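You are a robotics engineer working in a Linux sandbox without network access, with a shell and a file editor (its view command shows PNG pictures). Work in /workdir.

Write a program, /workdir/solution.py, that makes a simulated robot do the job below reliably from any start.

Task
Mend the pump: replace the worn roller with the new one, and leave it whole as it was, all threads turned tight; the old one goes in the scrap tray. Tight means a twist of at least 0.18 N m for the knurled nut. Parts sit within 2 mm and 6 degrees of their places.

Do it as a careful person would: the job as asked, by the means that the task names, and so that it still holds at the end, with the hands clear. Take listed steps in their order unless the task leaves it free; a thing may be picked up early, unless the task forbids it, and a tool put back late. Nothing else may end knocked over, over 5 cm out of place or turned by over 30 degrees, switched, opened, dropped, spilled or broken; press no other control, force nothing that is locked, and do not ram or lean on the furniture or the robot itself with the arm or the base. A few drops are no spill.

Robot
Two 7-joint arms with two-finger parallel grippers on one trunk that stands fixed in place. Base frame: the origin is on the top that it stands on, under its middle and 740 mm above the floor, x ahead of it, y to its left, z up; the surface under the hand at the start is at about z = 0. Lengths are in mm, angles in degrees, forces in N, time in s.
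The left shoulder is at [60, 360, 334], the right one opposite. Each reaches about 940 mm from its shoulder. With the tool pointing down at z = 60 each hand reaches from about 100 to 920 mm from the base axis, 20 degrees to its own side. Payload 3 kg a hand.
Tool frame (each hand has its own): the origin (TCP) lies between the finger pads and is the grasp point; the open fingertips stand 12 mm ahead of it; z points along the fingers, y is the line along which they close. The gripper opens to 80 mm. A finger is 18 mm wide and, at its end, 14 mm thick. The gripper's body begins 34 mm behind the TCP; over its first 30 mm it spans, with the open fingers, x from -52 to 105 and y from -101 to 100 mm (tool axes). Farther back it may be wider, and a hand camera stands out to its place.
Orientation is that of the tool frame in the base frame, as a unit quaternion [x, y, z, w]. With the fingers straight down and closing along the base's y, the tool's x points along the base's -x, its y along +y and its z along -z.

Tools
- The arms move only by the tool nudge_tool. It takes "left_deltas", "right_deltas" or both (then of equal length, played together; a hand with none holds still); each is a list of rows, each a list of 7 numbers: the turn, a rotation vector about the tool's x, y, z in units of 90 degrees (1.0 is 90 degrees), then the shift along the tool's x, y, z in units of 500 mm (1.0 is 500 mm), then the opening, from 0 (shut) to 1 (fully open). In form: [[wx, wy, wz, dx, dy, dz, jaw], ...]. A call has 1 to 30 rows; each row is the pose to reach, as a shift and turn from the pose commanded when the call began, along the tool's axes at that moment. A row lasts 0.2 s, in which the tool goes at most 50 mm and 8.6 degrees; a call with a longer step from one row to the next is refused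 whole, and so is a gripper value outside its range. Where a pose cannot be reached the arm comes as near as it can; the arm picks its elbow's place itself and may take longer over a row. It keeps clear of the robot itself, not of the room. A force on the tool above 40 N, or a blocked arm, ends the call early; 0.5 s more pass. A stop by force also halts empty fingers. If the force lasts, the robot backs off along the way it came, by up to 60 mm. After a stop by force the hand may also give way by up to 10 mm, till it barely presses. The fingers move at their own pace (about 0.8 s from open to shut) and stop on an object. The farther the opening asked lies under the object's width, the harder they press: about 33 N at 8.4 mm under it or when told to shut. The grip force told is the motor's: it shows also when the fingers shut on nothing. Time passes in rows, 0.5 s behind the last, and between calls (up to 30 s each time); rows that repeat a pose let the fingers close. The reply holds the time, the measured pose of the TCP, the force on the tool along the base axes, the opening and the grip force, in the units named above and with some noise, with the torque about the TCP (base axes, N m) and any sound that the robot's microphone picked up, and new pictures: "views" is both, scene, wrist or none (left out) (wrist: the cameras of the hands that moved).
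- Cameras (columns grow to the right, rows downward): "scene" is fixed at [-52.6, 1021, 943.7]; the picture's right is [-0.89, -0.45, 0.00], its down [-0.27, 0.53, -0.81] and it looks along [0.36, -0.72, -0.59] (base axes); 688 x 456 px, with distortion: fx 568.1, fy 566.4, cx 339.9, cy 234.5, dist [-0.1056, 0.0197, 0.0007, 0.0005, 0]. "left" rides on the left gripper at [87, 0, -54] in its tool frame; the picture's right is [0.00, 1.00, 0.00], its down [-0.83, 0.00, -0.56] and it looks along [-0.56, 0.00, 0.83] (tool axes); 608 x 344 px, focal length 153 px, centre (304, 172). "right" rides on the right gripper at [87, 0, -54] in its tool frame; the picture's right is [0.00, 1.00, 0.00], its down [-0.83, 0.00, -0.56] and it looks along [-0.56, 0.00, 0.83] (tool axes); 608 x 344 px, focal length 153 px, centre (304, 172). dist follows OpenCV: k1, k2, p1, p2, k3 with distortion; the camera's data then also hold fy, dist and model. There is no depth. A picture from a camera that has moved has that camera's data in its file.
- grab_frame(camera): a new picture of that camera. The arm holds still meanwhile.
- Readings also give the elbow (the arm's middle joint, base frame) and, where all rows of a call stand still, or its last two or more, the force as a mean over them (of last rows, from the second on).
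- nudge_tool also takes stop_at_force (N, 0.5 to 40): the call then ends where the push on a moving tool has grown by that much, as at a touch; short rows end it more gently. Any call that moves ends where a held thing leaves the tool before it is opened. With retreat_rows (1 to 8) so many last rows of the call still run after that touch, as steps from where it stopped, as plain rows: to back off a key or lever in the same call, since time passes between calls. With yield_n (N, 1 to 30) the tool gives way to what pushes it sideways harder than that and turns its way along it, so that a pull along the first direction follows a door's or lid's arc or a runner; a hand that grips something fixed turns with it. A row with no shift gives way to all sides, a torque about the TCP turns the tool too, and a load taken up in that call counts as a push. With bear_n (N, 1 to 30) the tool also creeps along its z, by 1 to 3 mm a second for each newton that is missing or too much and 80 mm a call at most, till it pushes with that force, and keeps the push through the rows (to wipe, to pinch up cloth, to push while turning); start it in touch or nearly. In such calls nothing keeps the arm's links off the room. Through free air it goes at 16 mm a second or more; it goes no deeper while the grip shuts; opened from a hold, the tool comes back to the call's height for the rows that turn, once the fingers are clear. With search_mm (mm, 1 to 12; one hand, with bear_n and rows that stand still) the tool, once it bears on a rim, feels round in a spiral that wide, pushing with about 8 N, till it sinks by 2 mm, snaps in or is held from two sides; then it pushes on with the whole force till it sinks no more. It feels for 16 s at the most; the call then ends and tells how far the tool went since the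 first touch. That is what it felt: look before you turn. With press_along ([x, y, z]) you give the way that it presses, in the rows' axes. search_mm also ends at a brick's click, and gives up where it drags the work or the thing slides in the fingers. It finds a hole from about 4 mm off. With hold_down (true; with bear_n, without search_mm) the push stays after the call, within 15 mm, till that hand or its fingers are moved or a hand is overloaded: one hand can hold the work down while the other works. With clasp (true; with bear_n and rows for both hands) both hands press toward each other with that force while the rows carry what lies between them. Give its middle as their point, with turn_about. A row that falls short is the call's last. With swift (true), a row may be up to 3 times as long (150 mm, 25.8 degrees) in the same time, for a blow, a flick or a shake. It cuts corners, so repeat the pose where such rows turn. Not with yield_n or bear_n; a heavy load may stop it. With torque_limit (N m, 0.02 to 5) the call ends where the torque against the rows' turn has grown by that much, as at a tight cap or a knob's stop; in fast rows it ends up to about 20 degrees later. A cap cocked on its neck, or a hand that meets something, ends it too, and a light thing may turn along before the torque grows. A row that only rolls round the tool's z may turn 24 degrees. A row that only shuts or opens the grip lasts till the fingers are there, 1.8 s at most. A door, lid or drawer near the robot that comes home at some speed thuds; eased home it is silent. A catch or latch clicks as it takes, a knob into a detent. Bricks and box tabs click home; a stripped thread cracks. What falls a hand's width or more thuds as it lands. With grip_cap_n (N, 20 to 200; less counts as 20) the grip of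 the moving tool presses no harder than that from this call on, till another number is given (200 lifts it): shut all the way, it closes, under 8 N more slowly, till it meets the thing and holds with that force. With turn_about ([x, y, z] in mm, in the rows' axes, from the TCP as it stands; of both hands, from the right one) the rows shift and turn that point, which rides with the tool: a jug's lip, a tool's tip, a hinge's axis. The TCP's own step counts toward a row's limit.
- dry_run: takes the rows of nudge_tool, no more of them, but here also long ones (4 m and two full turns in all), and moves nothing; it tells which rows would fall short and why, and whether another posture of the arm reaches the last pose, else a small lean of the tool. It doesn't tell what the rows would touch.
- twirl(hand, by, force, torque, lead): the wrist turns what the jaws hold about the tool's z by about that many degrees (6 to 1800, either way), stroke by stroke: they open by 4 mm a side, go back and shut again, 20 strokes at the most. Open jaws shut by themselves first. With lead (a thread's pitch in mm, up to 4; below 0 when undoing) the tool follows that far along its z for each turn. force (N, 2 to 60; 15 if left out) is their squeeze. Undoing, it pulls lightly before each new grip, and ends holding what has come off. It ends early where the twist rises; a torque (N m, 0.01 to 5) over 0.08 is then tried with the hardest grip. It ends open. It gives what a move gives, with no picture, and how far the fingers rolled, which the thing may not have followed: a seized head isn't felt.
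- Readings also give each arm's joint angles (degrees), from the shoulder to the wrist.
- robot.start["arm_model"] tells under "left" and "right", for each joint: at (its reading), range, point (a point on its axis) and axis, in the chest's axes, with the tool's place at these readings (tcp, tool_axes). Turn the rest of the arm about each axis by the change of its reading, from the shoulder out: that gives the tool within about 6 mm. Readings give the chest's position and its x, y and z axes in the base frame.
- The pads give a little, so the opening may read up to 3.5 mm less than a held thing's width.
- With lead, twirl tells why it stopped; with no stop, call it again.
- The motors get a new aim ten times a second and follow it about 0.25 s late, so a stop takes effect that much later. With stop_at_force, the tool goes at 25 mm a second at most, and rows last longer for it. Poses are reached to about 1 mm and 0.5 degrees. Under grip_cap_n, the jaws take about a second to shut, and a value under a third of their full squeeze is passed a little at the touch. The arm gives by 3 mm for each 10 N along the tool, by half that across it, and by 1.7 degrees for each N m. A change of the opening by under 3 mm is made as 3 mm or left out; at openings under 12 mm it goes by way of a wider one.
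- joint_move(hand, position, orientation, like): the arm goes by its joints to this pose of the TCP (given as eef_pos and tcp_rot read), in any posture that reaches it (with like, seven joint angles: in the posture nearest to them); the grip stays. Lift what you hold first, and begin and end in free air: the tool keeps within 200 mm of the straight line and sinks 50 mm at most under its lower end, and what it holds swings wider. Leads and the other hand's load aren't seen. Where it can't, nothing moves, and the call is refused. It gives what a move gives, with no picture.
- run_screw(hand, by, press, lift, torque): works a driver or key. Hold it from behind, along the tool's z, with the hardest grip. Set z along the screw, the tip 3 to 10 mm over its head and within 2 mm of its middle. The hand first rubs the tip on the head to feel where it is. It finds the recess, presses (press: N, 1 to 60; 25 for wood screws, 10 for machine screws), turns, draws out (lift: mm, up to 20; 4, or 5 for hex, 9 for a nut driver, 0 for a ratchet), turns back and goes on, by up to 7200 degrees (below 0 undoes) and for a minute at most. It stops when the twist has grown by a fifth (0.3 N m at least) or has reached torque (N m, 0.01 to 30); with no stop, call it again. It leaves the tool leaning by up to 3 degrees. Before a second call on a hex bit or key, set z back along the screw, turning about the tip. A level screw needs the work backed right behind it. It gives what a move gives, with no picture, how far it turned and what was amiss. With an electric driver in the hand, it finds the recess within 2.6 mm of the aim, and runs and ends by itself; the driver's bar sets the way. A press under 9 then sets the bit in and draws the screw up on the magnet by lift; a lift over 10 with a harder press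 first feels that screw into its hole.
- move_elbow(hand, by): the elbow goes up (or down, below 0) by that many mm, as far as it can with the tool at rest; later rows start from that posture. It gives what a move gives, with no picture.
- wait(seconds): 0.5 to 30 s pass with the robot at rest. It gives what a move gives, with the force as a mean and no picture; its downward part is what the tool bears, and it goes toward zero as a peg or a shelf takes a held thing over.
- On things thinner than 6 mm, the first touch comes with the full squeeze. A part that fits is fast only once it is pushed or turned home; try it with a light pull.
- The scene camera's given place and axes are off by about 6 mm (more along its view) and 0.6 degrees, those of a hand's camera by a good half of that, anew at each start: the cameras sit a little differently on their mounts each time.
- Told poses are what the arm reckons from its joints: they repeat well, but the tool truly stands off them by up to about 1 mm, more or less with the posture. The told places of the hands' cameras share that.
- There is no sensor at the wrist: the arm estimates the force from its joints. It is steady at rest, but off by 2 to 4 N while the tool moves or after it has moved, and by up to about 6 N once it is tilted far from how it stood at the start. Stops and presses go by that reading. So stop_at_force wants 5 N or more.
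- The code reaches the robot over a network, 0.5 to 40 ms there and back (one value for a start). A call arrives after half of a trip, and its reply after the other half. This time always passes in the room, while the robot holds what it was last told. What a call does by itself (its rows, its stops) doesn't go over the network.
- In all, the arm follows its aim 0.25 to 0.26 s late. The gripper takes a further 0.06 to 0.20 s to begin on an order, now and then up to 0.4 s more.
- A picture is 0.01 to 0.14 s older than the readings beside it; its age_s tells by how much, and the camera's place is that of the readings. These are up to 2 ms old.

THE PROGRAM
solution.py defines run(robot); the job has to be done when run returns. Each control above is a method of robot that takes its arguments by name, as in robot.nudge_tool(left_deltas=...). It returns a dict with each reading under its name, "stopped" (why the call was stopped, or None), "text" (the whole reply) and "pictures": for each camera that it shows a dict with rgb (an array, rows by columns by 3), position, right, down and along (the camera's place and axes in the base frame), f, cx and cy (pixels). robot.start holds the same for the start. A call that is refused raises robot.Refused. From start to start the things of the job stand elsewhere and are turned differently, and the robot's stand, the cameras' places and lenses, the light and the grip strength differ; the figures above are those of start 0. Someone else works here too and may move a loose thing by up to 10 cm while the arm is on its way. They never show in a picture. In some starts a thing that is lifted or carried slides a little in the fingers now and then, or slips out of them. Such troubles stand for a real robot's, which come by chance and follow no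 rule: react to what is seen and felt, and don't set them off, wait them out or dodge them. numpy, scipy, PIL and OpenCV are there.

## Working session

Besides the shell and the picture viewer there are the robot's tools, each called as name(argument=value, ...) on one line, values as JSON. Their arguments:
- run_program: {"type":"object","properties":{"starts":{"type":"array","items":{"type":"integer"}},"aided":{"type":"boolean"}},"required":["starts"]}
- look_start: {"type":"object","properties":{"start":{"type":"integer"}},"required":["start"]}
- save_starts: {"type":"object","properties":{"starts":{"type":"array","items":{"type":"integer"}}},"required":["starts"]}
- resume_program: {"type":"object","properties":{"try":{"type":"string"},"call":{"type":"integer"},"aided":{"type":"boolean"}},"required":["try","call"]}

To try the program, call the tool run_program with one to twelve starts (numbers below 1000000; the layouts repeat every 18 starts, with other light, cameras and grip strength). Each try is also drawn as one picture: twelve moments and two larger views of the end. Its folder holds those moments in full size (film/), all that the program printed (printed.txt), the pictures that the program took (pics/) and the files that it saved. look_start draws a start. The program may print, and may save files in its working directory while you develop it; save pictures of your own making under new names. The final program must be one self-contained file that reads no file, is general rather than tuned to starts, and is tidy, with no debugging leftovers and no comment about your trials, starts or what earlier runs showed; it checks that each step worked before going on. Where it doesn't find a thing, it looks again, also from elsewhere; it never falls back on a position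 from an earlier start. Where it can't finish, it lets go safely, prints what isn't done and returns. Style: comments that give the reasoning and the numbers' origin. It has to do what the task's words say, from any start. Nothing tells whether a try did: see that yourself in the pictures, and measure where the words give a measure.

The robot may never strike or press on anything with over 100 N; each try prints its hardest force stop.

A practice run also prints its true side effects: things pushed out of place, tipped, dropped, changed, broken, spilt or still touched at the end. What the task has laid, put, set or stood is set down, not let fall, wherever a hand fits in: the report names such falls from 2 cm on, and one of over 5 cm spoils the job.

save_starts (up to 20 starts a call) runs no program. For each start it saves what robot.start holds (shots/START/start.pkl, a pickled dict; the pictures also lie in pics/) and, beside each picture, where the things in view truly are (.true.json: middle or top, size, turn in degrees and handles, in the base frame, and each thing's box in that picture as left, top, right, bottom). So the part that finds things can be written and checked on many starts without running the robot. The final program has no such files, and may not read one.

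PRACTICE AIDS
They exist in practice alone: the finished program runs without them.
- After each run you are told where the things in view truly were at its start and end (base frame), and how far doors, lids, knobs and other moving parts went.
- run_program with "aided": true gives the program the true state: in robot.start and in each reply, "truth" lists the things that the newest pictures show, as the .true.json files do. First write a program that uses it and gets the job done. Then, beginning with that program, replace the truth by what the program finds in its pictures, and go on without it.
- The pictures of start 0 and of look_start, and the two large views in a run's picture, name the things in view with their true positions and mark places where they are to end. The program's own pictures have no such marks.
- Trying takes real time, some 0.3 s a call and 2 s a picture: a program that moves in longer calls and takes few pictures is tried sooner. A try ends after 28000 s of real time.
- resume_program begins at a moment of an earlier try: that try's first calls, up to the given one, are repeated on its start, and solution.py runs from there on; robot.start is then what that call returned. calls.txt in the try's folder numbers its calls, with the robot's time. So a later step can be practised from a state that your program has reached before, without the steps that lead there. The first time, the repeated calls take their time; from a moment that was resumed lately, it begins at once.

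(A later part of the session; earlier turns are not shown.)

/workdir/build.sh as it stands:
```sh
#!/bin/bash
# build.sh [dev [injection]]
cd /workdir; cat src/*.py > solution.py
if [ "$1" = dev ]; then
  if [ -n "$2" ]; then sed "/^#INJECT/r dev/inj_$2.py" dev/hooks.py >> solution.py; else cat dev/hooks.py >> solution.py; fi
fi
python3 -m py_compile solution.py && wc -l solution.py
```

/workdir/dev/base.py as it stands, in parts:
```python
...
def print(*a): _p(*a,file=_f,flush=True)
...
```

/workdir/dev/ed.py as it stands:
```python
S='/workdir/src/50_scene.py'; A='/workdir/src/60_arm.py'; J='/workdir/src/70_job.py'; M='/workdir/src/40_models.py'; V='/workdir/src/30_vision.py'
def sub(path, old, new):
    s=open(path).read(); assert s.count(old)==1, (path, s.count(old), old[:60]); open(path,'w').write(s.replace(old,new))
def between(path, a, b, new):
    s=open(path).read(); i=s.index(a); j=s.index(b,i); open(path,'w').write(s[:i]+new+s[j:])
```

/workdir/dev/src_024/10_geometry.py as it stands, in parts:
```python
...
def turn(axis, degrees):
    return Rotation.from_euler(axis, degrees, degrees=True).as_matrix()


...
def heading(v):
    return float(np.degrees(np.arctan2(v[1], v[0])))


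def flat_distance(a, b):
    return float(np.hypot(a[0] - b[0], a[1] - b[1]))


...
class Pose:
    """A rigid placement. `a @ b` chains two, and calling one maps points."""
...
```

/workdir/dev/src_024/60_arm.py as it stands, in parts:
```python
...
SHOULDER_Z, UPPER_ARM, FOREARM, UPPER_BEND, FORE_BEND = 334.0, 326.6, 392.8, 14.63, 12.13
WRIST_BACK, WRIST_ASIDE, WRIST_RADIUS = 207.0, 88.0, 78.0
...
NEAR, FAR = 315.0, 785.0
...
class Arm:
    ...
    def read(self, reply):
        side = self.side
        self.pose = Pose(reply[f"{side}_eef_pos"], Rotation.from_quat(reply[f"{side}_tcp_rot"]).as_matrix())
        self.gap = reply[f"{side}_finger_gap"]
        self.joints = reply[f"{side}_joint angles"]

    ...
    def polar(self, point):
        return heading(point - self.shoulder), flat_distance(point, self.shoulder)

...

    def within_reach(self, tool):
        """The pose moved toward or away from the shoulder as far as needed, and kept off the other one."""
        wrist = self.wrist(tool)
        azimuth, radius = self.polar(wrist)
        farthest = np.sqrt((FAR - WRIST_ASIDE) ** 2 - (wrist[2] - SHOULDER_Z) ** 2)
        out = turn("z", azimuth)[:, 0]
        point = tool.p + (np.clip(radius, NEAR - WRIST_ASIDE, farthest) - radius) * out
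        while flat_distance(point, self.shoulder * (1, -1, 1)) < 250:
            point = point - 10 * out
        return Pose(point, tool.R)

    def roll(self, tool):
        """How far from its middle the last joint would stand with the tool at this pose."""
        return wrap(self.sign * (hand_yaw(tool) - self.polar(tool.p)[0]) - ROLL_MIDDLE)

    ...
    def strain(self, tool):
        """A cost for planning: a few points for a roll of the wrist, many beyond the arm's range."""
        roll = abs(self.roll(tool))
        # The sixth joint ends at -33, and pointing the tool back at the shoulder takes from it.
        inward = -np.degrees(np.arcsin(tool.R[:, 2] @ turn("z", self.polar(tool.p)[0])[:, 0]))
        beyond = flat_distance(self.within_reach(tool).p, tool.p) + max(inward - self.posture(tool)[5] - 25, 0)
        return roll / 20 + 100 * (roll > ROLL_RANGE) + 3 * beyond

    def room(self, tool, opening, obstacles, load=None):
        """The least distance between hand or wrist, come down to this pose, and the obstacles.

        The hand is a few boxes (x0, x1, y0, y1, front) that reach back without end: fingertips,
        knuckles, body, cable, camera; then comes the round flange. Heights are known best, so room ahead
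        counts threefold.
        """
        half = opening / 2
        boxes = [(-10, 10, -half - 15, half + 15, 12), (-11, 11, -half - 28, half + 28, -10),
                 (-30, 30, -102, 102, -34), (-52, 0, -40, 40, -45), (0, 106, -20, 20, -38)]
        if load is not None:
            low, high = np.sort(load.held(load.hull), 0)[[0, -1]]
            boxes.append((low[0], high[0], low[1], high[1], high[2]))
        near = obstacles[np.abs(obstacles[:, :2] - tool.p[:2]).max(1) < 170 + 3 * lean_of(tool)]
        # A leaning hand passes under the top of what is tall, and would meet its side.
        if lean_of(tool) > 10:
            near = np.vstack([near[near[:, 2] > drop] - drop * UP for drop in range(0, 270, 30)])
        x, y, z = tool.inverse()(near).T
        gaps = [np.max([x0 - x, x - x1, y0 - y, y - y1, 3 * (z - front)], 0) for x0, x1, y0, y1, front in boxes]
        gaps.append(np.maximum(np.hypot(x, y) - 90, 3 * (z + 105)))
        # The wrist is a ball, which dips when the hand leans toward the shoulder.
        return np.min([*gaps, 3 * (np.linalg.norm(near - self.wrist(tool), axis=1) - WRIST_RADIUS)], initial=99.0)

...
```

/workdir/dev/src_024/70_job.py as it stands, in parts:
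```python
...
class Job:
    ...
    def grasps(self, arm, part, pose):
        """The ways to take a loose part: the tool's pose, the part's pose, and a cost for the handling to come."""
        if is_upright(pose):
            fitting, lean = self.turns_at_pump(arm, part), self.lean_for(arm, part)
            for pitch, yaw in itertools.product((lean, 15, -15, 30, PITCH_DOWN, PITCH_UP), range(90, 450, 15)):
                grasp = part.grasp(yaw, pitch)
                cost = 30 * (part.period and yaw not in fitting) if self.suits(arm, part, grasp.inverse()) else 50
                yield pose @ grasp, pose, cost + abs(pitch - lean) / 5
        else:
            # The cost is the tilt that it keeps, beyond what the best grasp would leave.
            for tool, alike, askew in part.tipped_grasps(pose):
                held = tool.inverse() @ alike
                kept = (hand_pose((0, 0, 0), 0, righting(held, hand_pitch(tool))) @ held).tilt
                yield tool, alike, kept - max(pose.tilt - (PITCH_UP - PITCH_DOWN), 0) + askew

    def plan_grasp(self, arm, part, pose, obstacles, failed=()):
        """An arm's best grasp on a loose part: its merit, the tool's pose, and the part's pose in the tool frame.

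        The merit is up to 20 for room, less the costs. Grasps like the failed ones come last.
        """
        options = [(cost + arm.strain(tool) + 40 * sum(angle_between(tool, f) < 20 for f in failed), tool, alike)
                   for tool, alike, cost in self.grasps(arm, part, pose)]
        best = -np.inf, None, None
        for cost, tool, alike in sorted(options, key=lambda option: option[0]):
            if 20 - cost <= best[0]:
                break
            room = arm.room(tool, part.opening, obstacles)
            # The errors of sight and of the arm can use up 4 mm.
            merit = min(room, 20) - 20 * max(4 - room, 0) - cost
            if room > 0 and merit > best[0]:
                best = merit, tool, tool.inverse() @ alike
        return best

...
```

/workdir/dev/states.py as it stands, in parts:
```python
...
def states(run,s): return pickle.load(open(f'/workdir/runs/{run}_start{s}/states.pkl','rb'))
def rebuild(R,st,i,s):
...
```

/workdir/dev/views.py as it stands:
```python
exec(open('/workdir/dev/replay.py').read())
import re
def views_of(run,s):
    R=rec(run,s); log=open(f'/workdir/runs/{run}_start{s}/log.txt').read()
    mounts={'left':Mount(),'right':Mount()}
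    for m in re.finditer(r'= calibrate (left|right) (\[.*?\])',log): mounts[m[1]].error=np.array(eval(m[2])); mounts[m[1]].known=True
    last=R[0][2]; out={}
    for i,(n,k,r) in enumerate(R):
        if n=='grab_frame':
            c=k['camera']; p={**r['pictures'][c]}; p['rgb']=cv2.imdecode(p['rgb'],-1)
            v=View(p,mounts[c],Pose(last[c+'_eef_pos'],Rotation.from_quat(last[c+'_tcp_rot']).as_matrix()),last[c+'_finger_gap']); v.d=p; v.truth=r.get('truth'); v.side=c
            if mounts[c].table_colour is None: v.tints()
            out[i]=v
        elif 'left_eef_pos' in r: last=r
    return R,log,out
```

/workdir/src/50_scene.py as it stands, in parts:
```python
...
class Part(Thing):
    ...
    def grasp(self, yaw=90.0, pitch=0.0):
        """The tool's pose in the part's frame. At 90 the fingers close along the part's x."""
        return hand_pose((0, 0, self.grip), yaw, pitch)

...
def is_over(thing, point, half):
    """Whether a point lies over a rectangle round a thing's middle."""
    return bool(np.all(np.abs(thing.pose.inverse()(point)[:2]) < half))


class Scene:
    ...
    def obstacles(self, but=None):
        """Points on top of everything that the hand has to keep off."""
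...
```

View /tmp/m.png

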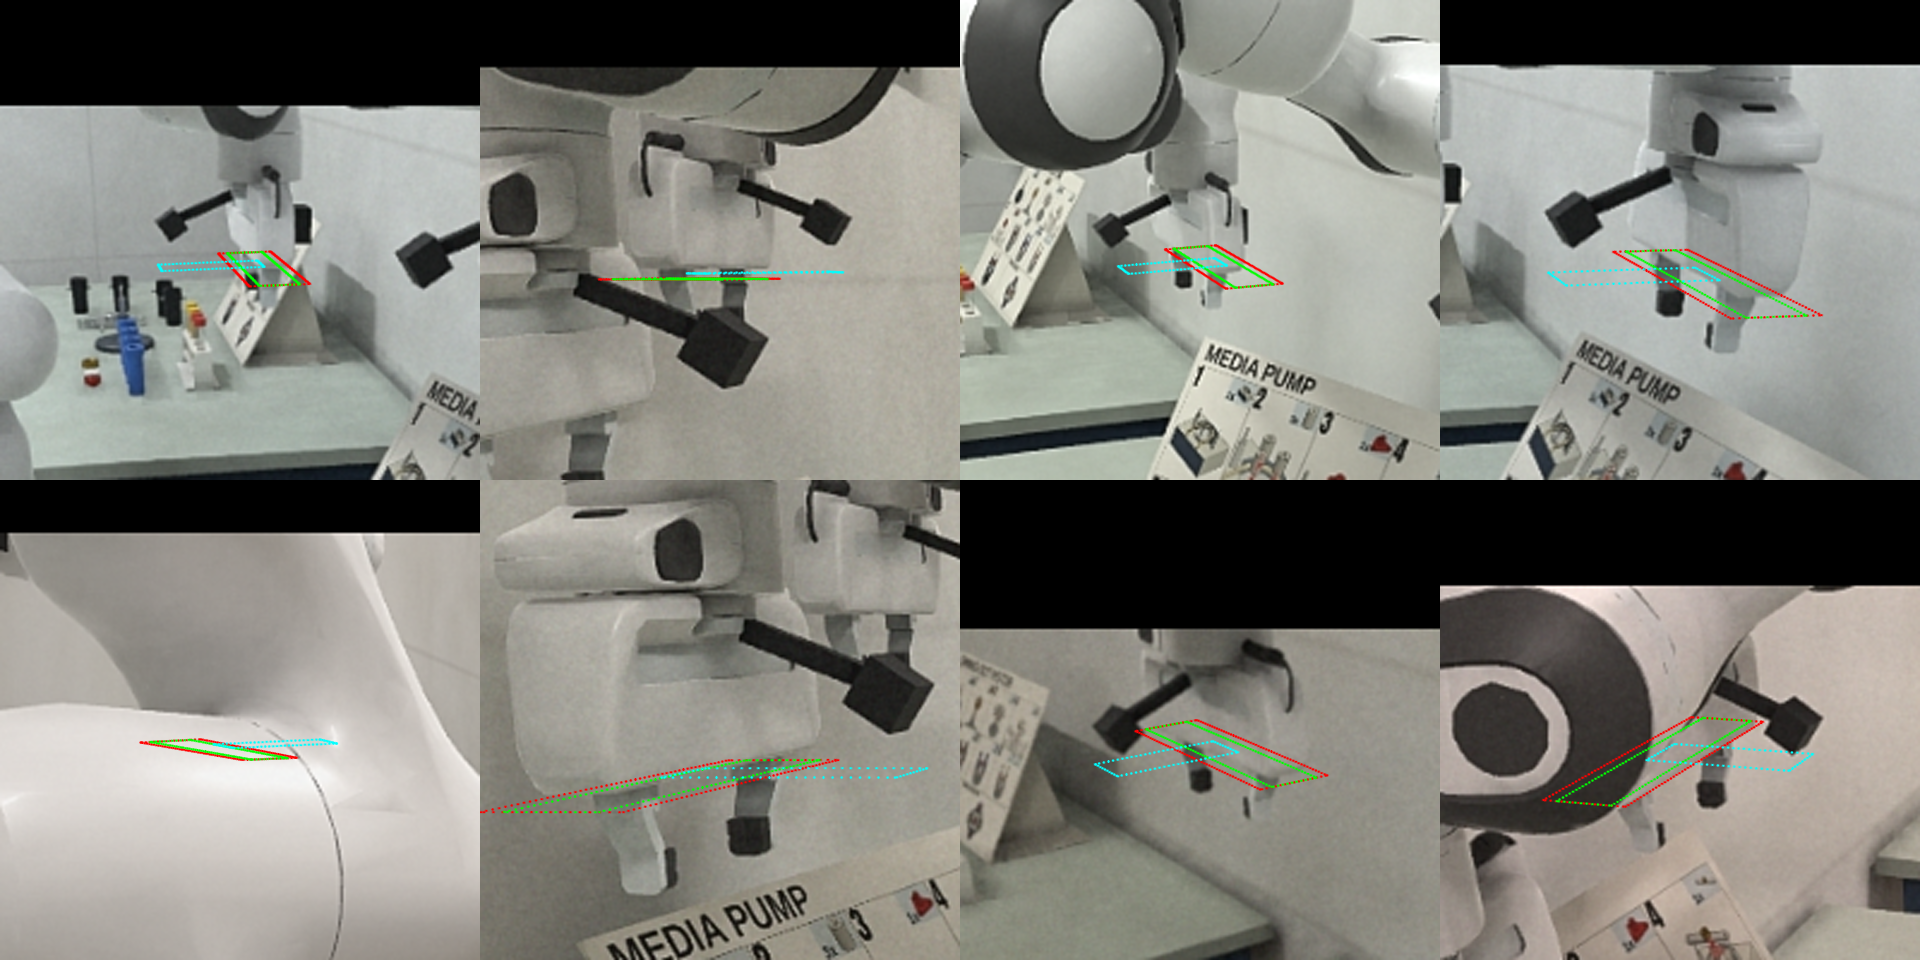

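```bash
cd /workdir && export OMP_NUM_THREADS=1; python3 - <<'E'
exec(open('dev/ed.py').read())
sub(A,'''        knuckles, body, cable, camera; then comes the round flange. Heights are known best, so room ahead
        counts threefold.''','''        knuckles, the tapered body's front and back, cable, camera; then comes the round flange. Heights
        are known best, so room ahead counts threefold.''')
sub(A,"(-30, 30, -102, 102, -34), (-52, 0, -40, 40, -45), (0, 106, -20, 20, -38)]","(-22, 22, -102, 102, -34), (-30, 30, -102, 102, -60), (-52, 0, -40, 40, -45), (0, 106, -15, 15, -47)]")
E
cat > dev/t_room.py <<'E'
"""share of moved new rollers for which a grasp exists, per layout"""
exec(open('/workdir/dev/states.py').read())
from multiprocessing import Pool
def one(a):
    run,s=a; R=rec(run,s); st=states(run,s); log=open(f'runs/{run}_start{s}/log.txt').read().split('\n')
    n=[int(l.split()[0]) for l in log if 'pick_up new roller' in l][0]
    i=max(i for i in st if i!='end' and i<=n); job,_=rebuild(R,st,i,s); sc=job.scene; p=sc.new; obs=sc.obstacles(p); p0=p.pose
    rng=np.random.default_rng(s); out=[]
    def plan():
        m,t,h,a=max(((*job.plan_grasp(a,p,p.pose,obs),a) for a in job.arms),key=lambda r:r[0])
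        return m,(t and a.room(t,p.opening,obs))
    base=plan()
    while len(out)<25:
        d=rng.uniform(40,100)*turn('z',rng.uniform(0,360))[:,0]; p.pose=Pose(p0.p+d)
        if np.linalg.norm(obs[:,:2]-p.pose.p[:2],axis=1).min()<35 or is_over(sc.pump,p.pose.p,(100,70)) or is_over(sc.tray,p.pose.p,(60,45)) or min(flat_distance(p.pose.p,a.shoulder) for a in job.arms)<140: continue
        out.append((plan()[0],*p.pose.p[:2]))
    out=np.array(out); M=out[:,0]
    return s%18,f'base {base[0]:.0f} room {base[1] or -1:.0f}',f'direct {(M>-25).sum()} regrasp {((M<=-25)&(M>-150)).sum()} none {(M<=-150).sum()}',out[M<=-150][:,1:].round().tolist()
A=[('024',s) for s in range(132,144)]+[('022',s) for s in range(108,114)]
with Pool(2) as P:
    for r in P.imap(one,A): print(*r,flush=True)
E
time python3 dev/t_room.py; cat dev/t_mover.py | head -30
```

```text
6 base 15 room 16 direct 25 regrasp 0 none 0 []
7 base 18 room 28 direct 25 regrasp 0 none 0 []
8 base 15 room 24 direct 24 regrasp 1 none 0 []
9 base 20 room 24 direct 25 regrasp 0 none 0 []
10 base -201 room 11 direct 3 regrasp 11 none 11 [[224.0, 214.0], [148.0, 228.0], [203.0, 288.0], [222.0, 252.0], [216.0, 265.0], [180.0, 270.0], [200.0, 279.0], [222.0, 253.0], [219.0, 224.0], [187.0, 247.0], [203.0, 240.0]]
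11 base 20 room 26 direct 24 regrasp 1 none 0 []
12 base 20 room 20 direct 11 regrasp 14 none 0 []
13 base 18 room 21 direct 22 regrasp 3 none 0 []
14 base 20 room 24 direct 25 regrasp 0 none 0 []
15 base 18 room 23 direct 19 regrasp 6 none 0 []
16 base -82 room 0 direct 20 regrasp 5 none 0 []
17 base 19 room 24 direct 20 regrasp 5 none 0 []
0 base 20 room 34 direct 25 regrasp 0 none 0 []
1 base 20 room 45 direct 19 regrasp 6 none 0 []
2 base 20 room 37 direct 25 regrasp 0 none 0 []
3 base -46 room 12 direct 2 regrasp 23 none 0 []
4 base 20 room 70 direct 25 regrasp 0 none 0 []
5 base 14 room 14 direct 25 regrasp 0 none 0 []
exec(open('/workdir/dev/states.py').read())
from multiprocessing import Pool
def one(a):
    run,s=a; R=rec(run,s); st=states(run,s); out=[]; rng=np.random.default_rng(s); seen=set()
    for l in open(f'runs/{run}_start{s}/log.txt'):
        m=re.match(r' *(\d+) .* pick_up (.*?) \[',l)
        if not m or m[2] in seen: continue
        ids=[i for i in st if i!='end' and i>int(m[1])]
        if not ids: continue
        job,v=rebuild(R,st,ids[0],s); sc=job.scene; p=[q for q in sc.parts if q.name==m[2]][0]
        if p.fallen: continue
        seen.add(m[2]); ob=sc.obstacles(p); K=KDTree(ob[:,:2]); k=0
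        while k<5:
            po=Pose(p.pose.p+turn('z',rng.uniform(0,360))@(rng.uniform(50,100),0,0),p.pose.R)
            gap=K.query(po(p.hull)[:,:2])[0].min()
            if gap<15 or is_over(sc.pump,po.p,(100,70)) or is_over(sc.tray,po.p,(60,45)): continue
            k+=1; pl=[job.plan_grasp(a,p,po,ob) for a in job.arms]; b=int(pl[1][0]>pl[0][0]); t=pl[b][1]
            out.append((s,p.name,po.p[:2].round(),round(gap),round(max(pl[b][0],-999)),t and round(hand_pitch(t)),t and round(job.arms[b].strain(t))))
    return out
A=[(f[5:8],int(f.split('start')[1])) for f in sorted(glob.glob('runs/02[12]_start*'))][:18]
with Pool(2) as P: r=sum(P.map(one,A),[])
print(len(r),'none',sum(e[4]==-999 for e in r),'strained',sum((e[6] or 0)>20 for e in r),'awkward',sum(e[4]<-20 for e in r))
for e in r:
    if e[4]==-999 or e[6]>20: print(e)
real	0m17.752s
user	0m33.177s
sys	0m0.187s
```

```bash
cd /workdir && export OMP_NUM_THREADS=1; cat > /tmp/t.py <<'E'
exec(open('/workdir/dev/states.py').read())
import time
for run,s in (('024',142),('024',136),('022',111)):
    R=rec(run,s); st=states(run,s); log=open(f'runs/{run}_start{s}/log.txt').read().split('\n')
    n=[int(l.split()[0]) for l in log if 'pick_up new roller' in l][0]
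    i=max(i for i in st if i!='end' and i<=n); job,_=rebuild(R,st,i,s); sc=job.scene; p=sc.new; obs=sc.obstacles(p)
    print(s,p.pose.p)
    for a in job.arms:
        t0=time.time(); job.plan_grasp(a,p,p.pose,obs); print('time',time.time()-t0)
        for pitch in (-15,-5,0,5,15):
            print(a.side,pitch,' '.join(f'{y}:{r:.0f}/{a.strain(t):.0f}' for y in range(0,360,5) for t in [p.pose@p.grasp(y,pitch)] for r in [a.room(t,p.opening,obs)] if r>0))
E
python3 /tmp/t.py; grep -A22 "pick_up new roller" runs/024_start136/log.txt | head -24 | sed -E 's/ +/ /g' | cut -c1-170
```

```text
142 [154.91 -40.19   0.  ]
time 0.08112692832946777
left -15 
left -5 0:0/6 5:8/6 10:4/7 155:1/4
left 0 0:0/6 5:6/6 10:0/7 155:2/4
left 5 0:0/6 5:3/6 150:2/4 155:2/4 180:1/3 185:1/3 190:1/2
left 15 
time 0.0705571174621582
right -15 
right -5 0:0/6 5:8/6 10:4/5 155:1/2
right 0 0:0/6 5:6/6 10:0/5 155:2/2
right 5 0:0/6 5:3/6 150:2/2 155:2/2 180:1/3 185:1/3 190:1/4
right 15 
136 [181.01 193.78   0.  ]
time 0.050118446350097656
left -15 
left -5 
left 0 
left 5 
left 15 325:0/168 330:3/172 335:1/177
time 0.033869028091430664
right -15 50:1/184
right -5 165:1/212 170:2/212 175:2/213 180:3/213 185:2/213 190:2/213 195:1/214
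right 0 0:5/216 5:1/216 140:3/211 145:5/211 150:11/211 155:11/212 160:11/212 165:11/212 170:11/212 175:10/213 180:5/213 185:1/213 330:2/318 335:5/317 340:11/317 345:11/317 350:11/217 355:10/216
right 5 0:14/216 5:9/216 10:5/216 15:2/215 20:0/215 325:5/318 330:8/318 335:12/317 340:16/317 345:17/317 350:21/217 355:21/216
right 15 0:15/216 5:13/216 10:8/216 15:5/215 20:2/215 230:1/185 325:0/318 330:3/318 335:8/317 340:9/317 345:11/317 350:13/217 355:15/216
111 [ 264.78 -235.21    0.  ]
time 0.02800750732421875
left -15 0:4/96 5:2/96 60:3/199 65:6/229 70:9/229 75:7/228 80:5/228 85:5/228 90:7/228 95:7/227 100:5/227 105:5/227 110:4/127 115:4/126 120:4/126 125:4/126 130:4/126 135:5/155 140:6/155 145:7/155 150:9/155 155:11/154 160:14/154 165:16/154 170:19/154 175:22/153 180:24/153 185:24/153 190:22/153 195:24/152 200:24/152 205:24/152 210:24/152 215:25/151 220:22/151 225:18/151 230:14/151 235:9/150 240:6/150 245:5/150 250:4/150 255:4/151 260:3/151 265:3/151 270:4/121 275:4/122 280:6/122 285:7/122 290:8/122 295:10/123 300:12/123 305:13/123 310:14/123 315:14/124 320:15/124 325:13/124 330:8/124 335:5/125 340:5/95 345:6/95 350:9/95 355:7/96
left -5 0:24/126 5:19/126 10:15/126 15:12/127 20:11/227 25:12/227 30:13/227 35:13/228 40:11/228 45:11/228 50:13/228 55:16/229 60:15/229 65:15/229 70:14/229 75:14/228 80:14/228 85:13/228 90:12/228 95:11/227 100:10/227 105:10/227 110:10/127 115:10/126 120:10/126 125:10/126 130:10/126 135:10/125 140:10/125 145:10/125 150:10/125 155:13/124 160:14/124 165:17/124 170:21/124 175:24/123 180:28/123 185:34/123 190:39/123 195:38/122 200:36/122 205:33/122 210:30/122 215:27/121 220:24/121 225:20/121 230:15/121 235:11/120 240:10/120 245:10/120 250:10/120 255:10/121 260:10/121 265:10/121 270:10/121 275:10/122 280:10/122 285:10/122 290:10/122 295:12/123 300:13/123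 305:13/123 310:14/123 315:14/124 320:15/124 325:16/124 330:17/124 335:19/125 340:20/125 345:22/125 350:23/125 355:25/126
left 0 0:29/126 5:27/126 10:24/126 15:23/127 20:24/227 25:27/227 30:29/227 35:28/228 40:24/228 45:20/228 50:16/228 55:15/229 60:15/229 65:15/229 70:14/229 75:14/228 80:14/228 85:14/228 90:15/228 95:15/227 100:15/227 105:15/227 110:15/127 115:14/126 120:13/126 125:13/126 130:13/126 135:14/125 140:15/125 145:15/125 150:15/125 155:15/124 160:15/124 165:17/124 170:21/124 175:24/123 180:29/123 185:34/123 190:40/123 195:38/122 200:36/122 205:34/122 210:31/122 215:28/121 220:24/121 225:20/121 230:16/121 235:15/120 240:15/120 245:15/120 250:14/120 255:14/121 260:14/121 265:14/121 270:15/121 275:15/122 280:15/122 285:15/122 290:15/122 295:14/123 300:13/123 305:13/123 310:13/123 315:14/124 320:15/124 325:15/124 330:15/124 335:15/125 340:15/125 345:17/125 350:21/125 355:24/126
left 5 0:28/126 5:34/126 10:34/126 15:35/127 20:36/227 25:33/227 30:30/227 35:27/228 40:24/228 45:20/228 50:15/228 55:11/229 60:10/229 65:10/229 70:10/229 75:10/228 80:10/228 85:10/228 90:10/228 95:10/227 100:10/227 105:10/227 110:10/127 115:12/126 120:13/126 125:13/126 130:14/126 135:14/125 140:15/125 145:16/125 150:17/125 155:19/124 160:20/124 165:22/124 170:23/124 175:25/123 180:29/123 185:31/123 190:30/123 195:30/122 200:29/122 205:29/122 210:29/122 215:28/121 220:25/121 225:21/121 230:18/121 235:16/120 240:15/120 245:15/120 250:14/120 255:14/121 260:14/121 265:13/121 270:12/121 275:11/122 280:10/122 285:10/122 290:10/122 295:10/123 300:10/123 305:10/123 310:10/123 315:10/124 320:10/124 325:10/124 330:10/124 335:13/125 340:14/125 345:17/125 350:21/125 355:24/126
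left 15 0:26/156 5:31/156 10:36/156 15:35/157 20:33/257 25:31/257 30:28/257 35:25/258 40:22/258 45:18/258 50:14/258 55:9/259 60:6/259 65:5/259 70:4/259 75:4/258 80:3/258 85:3/258 90:4/228 95:4/227 100:6/227 105:7/227 110:8/127 115:10/126 120:12/126 125:13/126 130:14/126 135:14/125 140:15/125 145:13/125 150:8/125 155:5/124 160:5/94 165:6/94 170:9/94 175:7/93 180:4/93 185:2/93 235:0/90 240:3/90 245:6/120 250:9/120 255:7/121 260:5/121 265:5/121 270:7/121 275:7/122 280:5/122 285:5/122 290:4/122 295:4/123 300:4/123 305:4/123 310:4/123 315:5/154 320:6/154 325:7/154 330:9/154 335:11/155 340:14/155 345:16/155 350:19/155 355:22/156
time 0.03486299514770508
right -15 140:3/153 145:7/141 150:9/130 155:11/120 160:14/110 165:16/101 170:19/93 175:22/86 180:24/80 185:24/75 190:22/70 195:24/67 200:24/65 205:24/63 210:24/63 215:25/163 220:22/164 225:18/167 230:14/170 235:9/175 240:6/180 245:5/186 250:4/193 255:4/201 260:3/210 265:3/219 270:4/229 275:4/239 280:6/251
right -5 
right 0 
right 5 
right 15 0:26/79 5:31/73 10:36/68 15:35/64 20:33/61 25:31/59 30:28/58 35:25/58 40:22/59 45:18/61 50:14/64 55:9/68 60:6/73 65:5/78 70:4/85 75:4/92 80:3/101 85:3/111 90:4/121 95:4/132 100:6/144 320:3/155 325:7/143 330:9/132 335:11/121 340:14/111 345:16/101 350:19/93 355:22/85
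275 444.7 pick_up new roller [313.4 193.5 75.2]
276 445.8 . nudge r 2 [399. -41.1 64.9] y28.0 t1.7 F [ 0.8 -0.3 -3.2] Tz -0.10 g 35.1/0 q [ -6 142 6 11] 
276 445.8 approach new roller [181.0 193.8 65.0 y180.0 t180.0]
277 447.6 . nudge r 6 [399.3 -42.1 180.5] y28.2 t1.5 F [ 0. -0.7 -1. ] Tz -0.04 g 35.1/0 q [ -7 143 1 14] 
278 448.5 . nudge r 2 [399.2 -42.3 215.1] y28.2 t1.5 F [ 1. -0.3 0. ] Tz -0.17 g 35.1/0 q [ -7 141 0 14] 
279 450.7 . joint r 0 [165.6 125.5 215.2] y-0.1 t0.3 F [-0.5 0.2 -0.6] Tz -0.06 g 35.1/0 q [ 64 13 136 -1 79] 
280 452.0 . nudge r 4 [181.3 194.1 179.6] y-0.0 t0.5 F [ 1.7 -2.2 -1.6] Tz -0.20 g 35.1/0 q [ 13 123 -5 81] 
281 452.0 = follow pump view281 ([339.4 192.1 -0.9 y-88.2 t0.2] 0.90)
281 452.0 = follow scrap tray view281 ([400.4 -41.9 0.0 y90.0 t0.0] 0.64)
281 452.0 = follow new roller view281 ([184.5 197.9 0.0 y0.0 t0.0] 0.96)
282 453.1 . nudge r 2 [183.9 197.9 180.2] y0.0 t0.1 F [ 0.6 -2.3 -1.8] Tz -0.20 g 35.1/0 q [ 13 122 -5 81] 
283 458.2 . nudge r 12 stop=8.0 [185.3 197.5 64.8] y0.0 t0.1 F [-0.6 0.2 -0.3] Tz 0.03 g 35.1/0 q [ 10 122 -10 84] 
284 458.2 = follow new roller view284 ([184.7 198.1 0.0 y0.0 t0.0] 0.98)
284 458.2 close_on new roller [184.7 198.1 25.0 y180.0 t180.0]
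285 459.1 . nudge r 2 [184.8 198.6 64.7] y0.0 t0.1 F [-1. -0.3 -0.5] Tz 0.07 g 35.1/0 q [ 10 122 -10 84] 
286 461.3 . nudge r 8 stop=8.0 [184.2 198.4 26.1] y0.0 t0.1 F [-0.8 -1.1 0.7] Tz 0.02 g 35.1/0 q [ 8 120 -12 85] 
287 462.2 . nudge r 2 [185.2 197.9 24.4] y0.0 t0.6 F [-2.1 -0.8 0.6] Tz 0.02 g 35.1/0 q [ 8 121 -12 86] 
288 463.1 . nudge r 2 [184.6 197.3 24.5] y0.0 t0.1 F [-1.6 -1.2 0.2] Tz 0.03 g 35.1/0 q [ 8 120 -12 85] 
289 464.1 . nudge r 2 [185. 198.8 25.5] y0.0 t0.1 F [-1. -1.6 -0.4] Tz -0.07 g 35.1/0 q [ 8 120 -12 85] 
290 465.4 . nudge r 2 [185. 198.8 25.4] y0.0 t0.1 F [-1.1 -1.6 -0.6] Tz -0.05 g 20.2/39 q [ 8 120 -12 85] 
290 465.4 = close_on True
291 466.9 . nudge r 5 [185. 198.9 55.7] y0.0 t0.1 F [-0.5 -0.4 -0.9] Tz -0.19 g 20.2/39 q [ 10 121 -10 85] 
291 466.9 approach pump [315.3 191.6 100.5 y1.8 t179.9]
```

```bash
cd /workdir && export OMP_NUM_THREADS=1; python3 - <<'E'
exec(open('dev/ed.py').read())
sub(J,"range(90, 450, 15)):","range(90, 450, 5)):")
sub(J,'''            # The errors of sight and of the arm can use up 4 mm.
            merit = min(room, 20) - 20 * max(4 - room, 0) - cost
            if room > 0 and merit > best[0]:''','''            # The errors of sight and of the arm come to 4 mm either way, and the hand stops at a touch.
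            merit = min(room, 20) - 20 * max(4 - room, 0) - cost
            if room > -4 and merit > best[0]:''')
between(A,"    def within_reach(self, tool):","    def roll(self, tool):",'''    def within_reach(self, tool):
        """The pose kept off the other shoulder, and moved toward or away from its own as far as needed."""
        other = self.shoulder * (1, -1, 1)
        tool = Pose(max(250 - flat_distance(tool.p, other), 0) * turn("z", heading(tool.p - other))[:, 0]) @ tool
        wrist = self.wrist(tool)
        azimuth, radius = self.polar(wrist)
        farthest = np.sqrt((FAR - WRIST_ASIDE) ** 2 - (wrist[2] - SHOULDER_Z) ** 2)
        return Pose((np.clip(radius, NEAR - WRIST_ASIDE, farthest) - radius) * turn("z", azimuth)[:, 0]) @ tool

''')
E
awk 'length>120' src/*.py; python3 dev/t_room.py | cut -c1-150
```

```text
6 base 18 room 18 direct 25 regrasp 0 none 0 []
7 base 18 room 23 direct 25 regrasp 0 none 0 []
8 base 15 room 24 direct 24 regrasp 1 none 0 []
9 base 20 room 20 direct 25 regrasp 0 none 0 []
10 base -124 room 11 direct 4 regrasp 13 none 8 [[203.0, 288.0], [222.0, 252.0], [216.0, 265.0], [180.0, 270.0], [200.0, 279.0], [222.0, 253.0], [187.
11 base 20 room 26 direct 24 regrasp 1 none 0 []
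12 base 20 room 20 direct 12 regrasp 13 none 0 []
13 base 18 room 21 direct 22 regrasp 3 none 0 []
14 base 20 room 25 direct 25 regrasp 0 none 0 []
15 base 18 room 21 direct 20 regrasp 5 none 0 []
16 base 1 room 6 direct 21 regrasp 4 none 0 []
17 base 19 room 24 direct 23 regrasp 2 none 0 []
0 base 20 room 38 direct 25 regrasp 0 none 0 []
1 base 20 room 50 direct 22 regrasp 3 none 0 []
2 base 20 room 37 direct 25 regrasp 0 none 0 []
3 base -12 room 20 direct 3 regrasp 22 none 0 []
4 base 20 room 70 direct 25 regrasp 0 none 0 []
5 base 14 room 14 direct 25 regrasp 0 none 0 []
```

```bash
cd /workdir && ./build.sh dev && cp -r src dev/src_025
```

```text
1874 solution.py
```

run_program(starts=[144,145,146,147,148,149,154,156,159,160,161,178])

```text
start 144: the program ran to its end; ended at 981 s after 634 calls; force stops 0; side effects: none; picture: runs/025_start144/film.png
truly, at the start (base frame, mm): media pump middle [278.0, 132.0, 65.0], turned -38.0 degrees; roller middle [301.0, 129.0, 89.0], turned -38.0 degrees; roller middle [269.0, 154.0, 89.0], turned -38.0 degrees; roller middle [348.0, -120.0, 13.0], turned -138.0 degrees; roller plate middle [274.0, 127.0, 116.0], turned -38.0 degrees; bearing bridge middle [278.0, 132.0, 121.0], turned -38.0 degrees; knurled nut middle [226.0, 173.0, 126.0], turned -38.0 degrees; knurled nut middle [330.0, 91.0, 126.0], turned -38.0 degrees; worn roller middle [263.0, 113.0, 89.0], turned -38.0 degrees; scrap tray top [224.0, -209.0, 4.0], turned -9.0 degrees; leaflet middle [610.0, -41.0, 133.0], turned -109.0 degrees
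truly, at the end (base frame, mm): media pump middle [277.0, 131.0, 65.0], turned -38.0 degrees; roller middle [301.0, 128.0, 89.0], turned -38.0 degrees; roller middle [268.0, 153.0, 89.0], turned -38.0 degrees; roller middle [263.0, 113.0, 89.0], turned -161.0 degrees; roller plate middle [274.0, 126.0, 116.0], turned -38.0 degrees; bearing bridge middle [278.0, 131.0, 121.0], turned -38.0 degrees; knurled nut middle [225.0, 172.0, 126.0], turned 97.0 degrees; knurled nut middle [329.0, 91.0, 126.0], turned 90.0 degrees; worn roller middle [247.0, -203.0, 17.0], turned -66.0 degrees; scrap tray top [224.0, -209.0, 4.0], turned -9.0 degrees

start 145: the program ran to its end; ended at 975 s after 631 calls; force stops 0; side effects: none; picture: runs/025_start145/film.png
truly, at the start (base frame, mm): media pump middle [274.0, 240.0, 65.0], turned -72.0 degrees; roller middle [292.0, 224.0, 89.0], turned -72.0 degrees; roller middle [279.0, 264.0, 89.0], turned -72.0 degrees; roller middle [238.0, -125.0, 13.0], turned -54.0 degrees; roller plate middle [268.0, 239.0, 116.0], turned -72.0 degrees; bearing bridge middle [274.0, 240.0, 121.0], turned -72.0 degrees; knurled nut middle [254.0, 303.0, 126.0], turned -72.0 degrees; knurled nut middle [294.0, 178.0, 126.0], turned -72.0 degrees; worn roller middle [251.0, 233.0, 89.0], turned -72.0 degrees; scrap tray top [366.0, -33.0, 4.0], turned -6.0 degrees; leaflet middle [557.0, 266.0, 133.0], turned -77.0 degrees; scrap tray middle [366.0, -33.0, 15.0], turned -6.0 degrees
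truly, at the end (base frame, mm): media pump middle [274.0, 240.0, 65.0], turned -72.0 degrees; roller middle [252.0, 233.0, 89.0], turned 163.0 degrees; roller plate middle [268.0, 239.0, 116.0], turned -73.0 degrees; bearing bridge middle [274.0, 241.0, 121.0], turned -72.0 degrees; knurled nut middle [254.0, 303.0, 126.0], turned 62.0 degrees; knurled nut middle [294.0, 178.0, 126.0], turned 63.0 degrees; worn roller middle [366.0, -34.0, 17.0], turned -178.0 degrees; scrap tray top [366.0, -33.0, 4.0], turned -6.0 degrees

start 146: the program ran to its end; ended at 1022 s after 651 calls; force stops 0; side effects: none; picture: runs/025_start146/film.png
truly, at the start (base frame, mm): media pump middle [220.0, 139.0, 65.0], turned -47.0 degrees; roller middle [336.0, -82.0, 13.0], turned -139.0 degrees; roller plate middle [216.0, 135.0, 116.0], turned -47.0 degrees; bearing bridge middle [220.0, 139.0, 121.0], turned -47.0 degrees; knurled nut middle [175.0, 188.0, 126.0], turned -47.0 degrees; knurled nut middle [265.0, 91.0, 126.0], turned -47.0 degrees; worn roller middle [203.0, 123.0, 89.0], turned -47.0 degrees; scrap tray top [206.0, -158.0, 4.0], turned -60.0 degrees; leaflet middle [508.0, 152.0, 133.0], turned -78.0 degrees
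truly, at the end (base frame, mm): media pump middle [220.0, 139.0, 65.0], turned -47.0 degrees; roller middle [203.0, 122.0, 89.0], turned 174.0 degrees; roller plate middle [216.0, 135.0, 116.0], turned -47.0 degrees; bearing bridge middle [220.0, 138.0, 121.0], turned -47.0 degrees; knurled nut middle [175.0, 187.0, 126.0], turned 81.0 degrees; knurled nut middle [265.0, 90.0, 126.0], turned 83.0 degrees; worn roller middle [207.0, -158.0, 17.0], turned -54.0 degrees; scrap tray top [206.0, -158.0, 4.0], turned -60.0 degrees

start 147: the program ran to its end; ended at 986 s after 621 calls; force stops 0; side effects: none; picture: runs/025_start147/film.png
truly, at the start (base frame, mm): media pump middle [298.0, 104.0, 65.0], turned -87.0 degrees; roller middle [311.0, 83.0, 89.0], turned -87.0 degrees; roller middle [309.0, 125.0, 89.0], turned -87.0 degrees; roller middle [261.0, -236.0, 13.0], turned 52.0 degrees; roller plate middle [292.0, 103.0, 116.0], turned -87.0 degrees; bearing bridge middle [298.0, 104.0, 121.0], turned -87.0 degrees; knurled nut middle [295.0, 170.0, 126.0], turned -87.0 degrees; knurled nut middle [301.0, 38.0, 126.0], turned -87.0 degrees; worn roller middle [274.0, 103.0, 89.0], turned -87.0 degrees; scrap tray top [355.0, -183.0, 4.0], turned -80.0 degrees; leaflet middle [624.0, -57.0, 133.0], turned -83.0 degrees
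truly, at the end (base frame, mm): media pump middle [298.0, 104.0, 65.0], turned -87.0 degrees; roller middle [311.0, 83.0, 89.0], turned -87.0 degrees; roller middle [309.0, 125.0, 89.0], turned -87.0 degrees; roller middle [274.0, 102.0, 89.0], turned 5.0 degrees; roller plate middle [292.0, 103.0, 116.0], turned -87.0 degrees; bearing bridge middle [298.0, 104.0, 121.0], turned -87.0 degrees; knurled nut middle [295.0, 170.0, 126.0], turned 48.0 degrees; knurled nut middle [301.0, 38.0, 126.0], turned 12.0 degrees; worn roller middle [353.0, -184.0, 17.0], turned 121.0 degrees; scrap tray top [355.0, -183.0, 4.0], turned -81.0 degrees

start 148: the program ran to its end; ended at 916 s after 591 calls; force stops 0; side effects: none; picture: runs/025_start148/film.png
truly, at the start (base frame, mm): media pump middle [340.0, 327.0, 65.0], turned -58.0 degrees; roller middle [361.0, 316.0, 89.0], turned -58.0 degrees; roller middle [339.0, 351.0, 89.0], turned -58.0 degrees; roller middle [348.0, -77.0, 13.0], turned -86.0 degrees; roller plate middle [335.0, 324.0, 116.0], turned -58.0 degrees; bearing bridge middle [340.0, 327.0, 121.0], turned -58.0 degrees; knurled nut middle [305.0, 383.0, 126.0], turned -58.0 degrees; knurled nut middle [375.0, 271.0, 126.0], turned -58.0 degrees; worn roller middle [320.0, 314.0, 89.0], turned -58.0 degrees; scrap tray top [149.0, -32.0, 4.0], turned 91.0 degrees; leaflet middle [602.0, 127.0, 133.0], turned -94.0 degrees
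truly, at the end (base frame, mm): media pump middle [340.0, 327.0, 65.0], turned -58.0 degrees; roller middle [320.0, 314.0, 89.0], turned -143.0 degrees; roller plate middle [335.0, 323.0, 116.0], turned -58.0 degrees; bearing bridge middle [340.0, 327.0, 121.0], turned -58.0 degrees; knurled nut middle [305.0, 383.0, 126.0], turned 70.0 degrees; knurled nut middle [375.0, 271.0, 126.0], turned 68.0 degrees; worn roller middle [150.0, -32.0, 17.0], turned 75.0 degrees; scrap tray top [149.0, -32.0, 4.0], turned 91.0 degrees

start 149: the program ran to its end; ended at 924 s after 603 calls; force stops 0; side effects: none; picture: runs/025_start149/film.png
truly, at the start (base frame, mm): media pump middle [379.0, 148.0, 65.0], turned -76.0 degrees; roller middle [396.0, 131.0, 89.0], turned -76.0 degrees; roller middle [385.0, 171.0, 89.0], turned -76.0 degrees; roller middle [381.0, -20.0, 13.0], turned 64.0 degrees; roller plate middle [373.0, 146.0, 116.0], turned -76.0 degrees; bearing bridge middle [379.0, 148.0, 121.0], turned -76.0 degrees; knurled nut middle [363.0, 212.0, 126.0], turned -76.0 degrees; knurled nut middle [395.0, 84.0, 126.0], turned -76.0 degrees; worn roller middle [356.0, 142.0, 89.0], turned -76.0 degrees; leaflet middle [636.0, -9.0, 133.0], turned -92.0 degrees
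truly, at the end (base frame, mm): media pump middle [379.0, 148.0, 65.0], turned -76.0 degrees; roller middle [395.0, 131.0, 89.0], turned -76.0 degrees; roller middle [385.0, 171.0, 89.0], turned -76.0 degrees; roller middle [356.0, 142.0, 89.0], turned -26.0 degrees; roller plate middle [373.0, 147.0, 116.0], turned -76.0 degrees; bearing bridge middle [379.0, 148.0, 121.0], turned -76.0 degrees; knurled nut middle [395.0, 84.0, 126.0], turned 54.0 degrees; worn roller middle [259.0, -196.0, 17.0], turned 19.0 degrees; scrap tray top [260.0, -197.0, 4.0], turned -145.0 degrees

start 154: the program ran to its end; ended at 1049 s after 655 calls; force stops 0; side effects: none; picture: runs/025_start154/film.png
truly, at the start (base frame, mm): media pump middle [336.0, 194.0, 65.0], turned -88.0 degrees; roller middle [349.0, 173.0, 89.0], turned -88.0 degrees; roller middle [348.0, 215.0, 89.0], turned -88.0 degrees; roller middle [184.0, 199.0, 13.0], turned 45.0 degrees; roller plate middle [330.0, 193.0, 116.0], turned -88.0 degrees; bearing bridge middle [336.0, 194.0, 121.0], turned -88.0 degrees; knurled nut middle [334.0, 260.0, 126.0], turned -88.0 degrees; knurled nut middle [338.0, 128.0, 126.0], turned -88.0 degrees; worn roller middle [312.0, 193.0, 89.0], turned -88.0 degrees; scrap tray top [400.0, -40.0, 4.0], turned -90.0 degrees; leaflet middle [587.0, 185.0, 133.0], turned -86.0 degrees; scrap tray middle [400.0, -40.0, 15.0], turned -90.0 degrees
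truly, at the end (base frame, mm): media pump middle [336.0, 194.0, 65.0], turned -88.0 degrees; roller middle [349.0, 173.0, 89.0], turned -88.0 degrees; roller middle [312.0, 193.0, 89.0], turned 71.0 degrees; roller plate middle [330.0, 193.0, 116.0], turned -88.0 degrees; bearing bridge middle [336.0, 194.0, 121.0], turned -88.0 degrees; knurled nut middle [334.0, 260.0, 126.0], turned 43.0 degrees; knurled nut middle [338.0, 128.0, 126.0], turned -20.0 degrees; worn roller middle [397.0, -41.0, 17.0], turned 120.0 degrees; scrap tray top [400.0, -40.0, 4.0], turned -90.0 degrees

start 156: the program ran to its end; ended at 928 s after 589 calls; force stops 0; side effects: none; picture: runs/025_start156/film.png
truly, at the start (base frame, mm): media pump middle [299.0, 28.0, 65.0], turned -108.0 degrees; roller middle [223.0, -153.0, 13.0], turned -15.0 degrees; roller plate middle [293.0, 30.0, 116.0], turned -108.0 degrees; bearing bridge middle [299.0, 28.0, 121.0], turned -108.0 degrees; knurled nut middle [320.0, 91.0, 126.0], turned -108.0 degrees; knurled nut middle [278.0, -34.0, 126.0], turned -108.0 degrees; worn roller middle [276.0, 36.0, 89.0], turned -108.0 degrees; scrap tray top [350.0, -190.0, 4.0], turned -90.0 degrees; leaflet middle [578.0, 15.0, 133.0], turned -100.0 degrees; scrap tray middle [350.0, -190.0, 15.0], turned -90.0 degrees
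truly, at the end (base frame, mm): media pump middle [299.0, 29.0, 65.0], turned -108.0 degrees; roller middle [304.0, 5.0, 89.0], turned -108.0 degrees; roller middle [317.0, 44.0, 89.0], turned -108.0 degrees; roller middle [276.0, 36.0, 89.0], turned 100.0 degrees; roller plate middle [293.0, 30.0, 116.0], turned -108.0 degrees; bearing bridge middle [299.0, 28.0, 121.0], turned -108.0 degrees; knurled nut middle [278.0, -34.0, 126.0], turned -138.0 degrees; worn roller middle [351.0, -191.0, 17.0], turned 74.0 degrees; scrap tray top [350.0, -190.0, 4.0], turned -90.0 degrees

start 159: the program ran to its end; ended at 922 s after 601 calls; force stops 1, the hardest at 40 N; side effects: none; picture: runs/025_start159/film.png
truly, at the start (base frame, mm): media pump middle [276.0, 173.0, 65.0], turned -151.0 degrees; roller middle [264.0, 153.0, 89.0], turned -151.0 degrees; roller middle [154.0, 21.0, 13.0], turned 49.0 degrees; roller plate middle [273.0, 179.0, 116.0], turned -151.0 degrees; bearing bridge middle [276.0, 173.0, 121.0], turned -151.0 degrees; knurled nut middle [334.0, 205.0, 126.0], turned -151.0 degrees; knurled nut middle [218.0, 142.0, 126.0], turned -151.0 degrees; worn roller middle [265.0, 194.0, 89.0], turned -151.0 degrees; scrap tray top [283.0, -124.0, 4.0], turned -13.0 degrees; leaflet middle [583.0, 181.0, 133.0], turned -101.0 degrees; scrap tray middle [283.0, -124.0, 15.0], turned -13.0 degrees
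truly, at the end (base frame, mm): media pump middle [276.0, 173.0, 65.0], turned -151.0 degrees; roller middle [264.0, 153.0, 89.0], turned -151.0 degrees; roller middle [300.0, 173.0, 89.0], turned -151.0 degrees; roller middle [265.0, 194.0, 89.0], turned -22.0 degrees; roller plate middle [274.0, 179.0, 116.0], turned -151.0 degrees; bearing bridge middle [277.0, 174.0, 121.0], turned -151.0 degrees; knurled nut middle [334.0, 205.0, 126.0], turned -21.0 degrees; knurled nut middle [219.0, 141.0, 126.0], turned -18.0 degrees; worn roller middle [282.0, -125.0, 17.0], turned -178.0 degrees; scrap tray top [283.0, -124.0, 4.0], turned -13.0 degrees

start 160: the program ran to its end; ended at 1025 s after 641 calls; force stops 0; side effects: none; picture: runs/025_start160/film.png
truly, at the start (base frame, mm): media pump middle [280.0, -27.0, 65.0], turned -103.0 degrees; roller middle [154.0, -42.0, 13.0], turned -24.0 degrees; roller plate middle [274.0, -26.0, 116.0], turned -103.0 degrees; bearing bridge middle [280.0, -27.0, 121.0], turned -103.0 degrees; knurled nut middle [295.0, 37.0, 126.0], turned -103.0 degrees; knurled nut middle [265.0, -92.0, 126.0], turned -103.0 degrees; worn roller middle [257.0, -22.0, 89.0], turned -103.0 degrees; scrap tray top [189.0, -272.0, 4.0], turned -179.0 degrees; leaflet middle [526.0, 17.0, 133.0], turned -85.0 degrees
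truly, at the end (base frame, mm): media pump middle [280.0, -27.0, 65.0], turned -103.0 degrees; roller middle [287.0, -50.0, 89.0], turned -103.0 degrees; roller middle [296.0, -10.0, 89.0], turned -103.0 degrees; roller middle [257.0, -22.0, 89.0], turned 142.0 degrees; roller plate middle [275.0, -25.0, 116.0], turned -103.0 degrees; bearing bridge middle [280.0, -26.0, 121.0], turned -103.0 degrees; knurled nut middle [295.0, 37.0, 126.0], turned -103.0 degrees; knurled nut middle [264.0, -91.0, 126.0], turned 21.0 degrees; worn roller middle [210.0, -261.0, 17.0], turned -45.0 degrees; scrap tray top [189.0, -272.0, 4.0], turned -179.0 degrees

start 161: the program ran to its end; ended at 1070 s after 667 calls; force stops 0; side effects: none; picture: runs/025_start161/film.png
truly, at the start (base frame, mm): media pump middle [193.0, 17.0, 65.0], turned -63.0 degrees; roller middle [213.0, 4.0, 89.0], turned -63.0 degrees; roller middle [194.0, 41.0, 89.0], turned -63.0 degrees; roller middle [278.0, -162.0, 13.0], turned 155.0 degrees; roller plate middle [188.0, 14.0, 116.0], turned -63.0 degrees; bearing bridge middle [193.0, 17.0, 121.0], turned -63.0 degrees; knurled nut middle [163.0, 76.0, 126.0], turned -63.0 degrees; knurled nut middle [224.0, -41.0, 126.0], turned -63.0 degrees; worn roller middle [172.0, 6.0, 89.0], turned -63.0 degrees; scrap tray top [404.0, 90.0, 4.0], turned 128.0 degrees; leaflet middle [643.0, -2.0, 133.0], turned -84.0 degrees; scrap tray middle [404.0, 90.0, 15.0], turned 128.0 degrees
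truly, at the end (base frame, mm): media pump middle [194.0, 18.0, 65.0], turned -63.0 degrees; roller middle [214.0, 5.0, 89.0], turned -62.0 degrees; roller middle [195.0, 42.0, 89.0], turned -63.0 degrees; roller middle [173.0, 6.0, 89.0], turned 96.0 degrees; roller plate middle [189.0, 15.0, 116.0], turned -62.0 degrees; bearing bridge middle [195.0, 18.0, 121.0], turned -62.0 degrees; knurled nut middle [164.0, 76.0, 126.0], turned 63.0 degrees; knurled nut middle [225.0, -41.0, 126.0], turned 26.0 degrees; worn roller middle [401.0, 87.0, 17.0], turned 143.0 degrees

start 178: the program ran to its end; ended at 939 s after 593 calls; force stops 0; side effects: none; picture: runs/025_start178/film.png
truly, at the start (base frame, mm): media pump middle [280.0, -27.0, 65.0], turned -103.0 degrees; roller middle [154.0, -42.0, 13.0], turned -24.0 degrees; roller plate middle [274.0, -26.0, 116.0], turned -103.0 degrees; bearing bridge middle [280.0, -27.0, 121.0], turned -103.0 degrees; knurled nut middle [295.0, 37.0, 126.0], turned -103.0 degrees; knurled nut middle [265.0, -92.0, 126.0], turned -103.0 degrees; worn roller middle [257.0, -22.0, 89.0], turned -103.0 degrees; scrap tray top [189.0, -272.0, 4.0], turned -179.0 degrees; leaflet middle [526.0, 17.0, 133.0], turned -85.0 degrees
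truly, at the end (base frame, mm): media pump middle [279.0, -27.0, 65.0], turned -104.0 degrees; roller middle [286.0, -50.0, 89.0], turned -104.0 degrees; roller middle [296.0, -10.0, 89.0], turned -104.0 degrees; roller middle [257.0, -22.0, 89.0], turned 142.0 degrees; roller plate middle [274.0, -26.0, 116.0], turned -104.0 degrees; bearing bridge middle [280.0, -27.0, 121.0], turned -104.0 degrees; knurled nut middle [295.0, 37.0, 126.0], turned 29.0 degrees; knurled nut middle [264.0, -91.0, 126.0], turned 23.0 degrees; worn roller middle [208.0, -262.0, 17.0], turned -31.0 degrees; scrap tray top [189.0, -272.0, 4.0], turned -179.0 degrees
```

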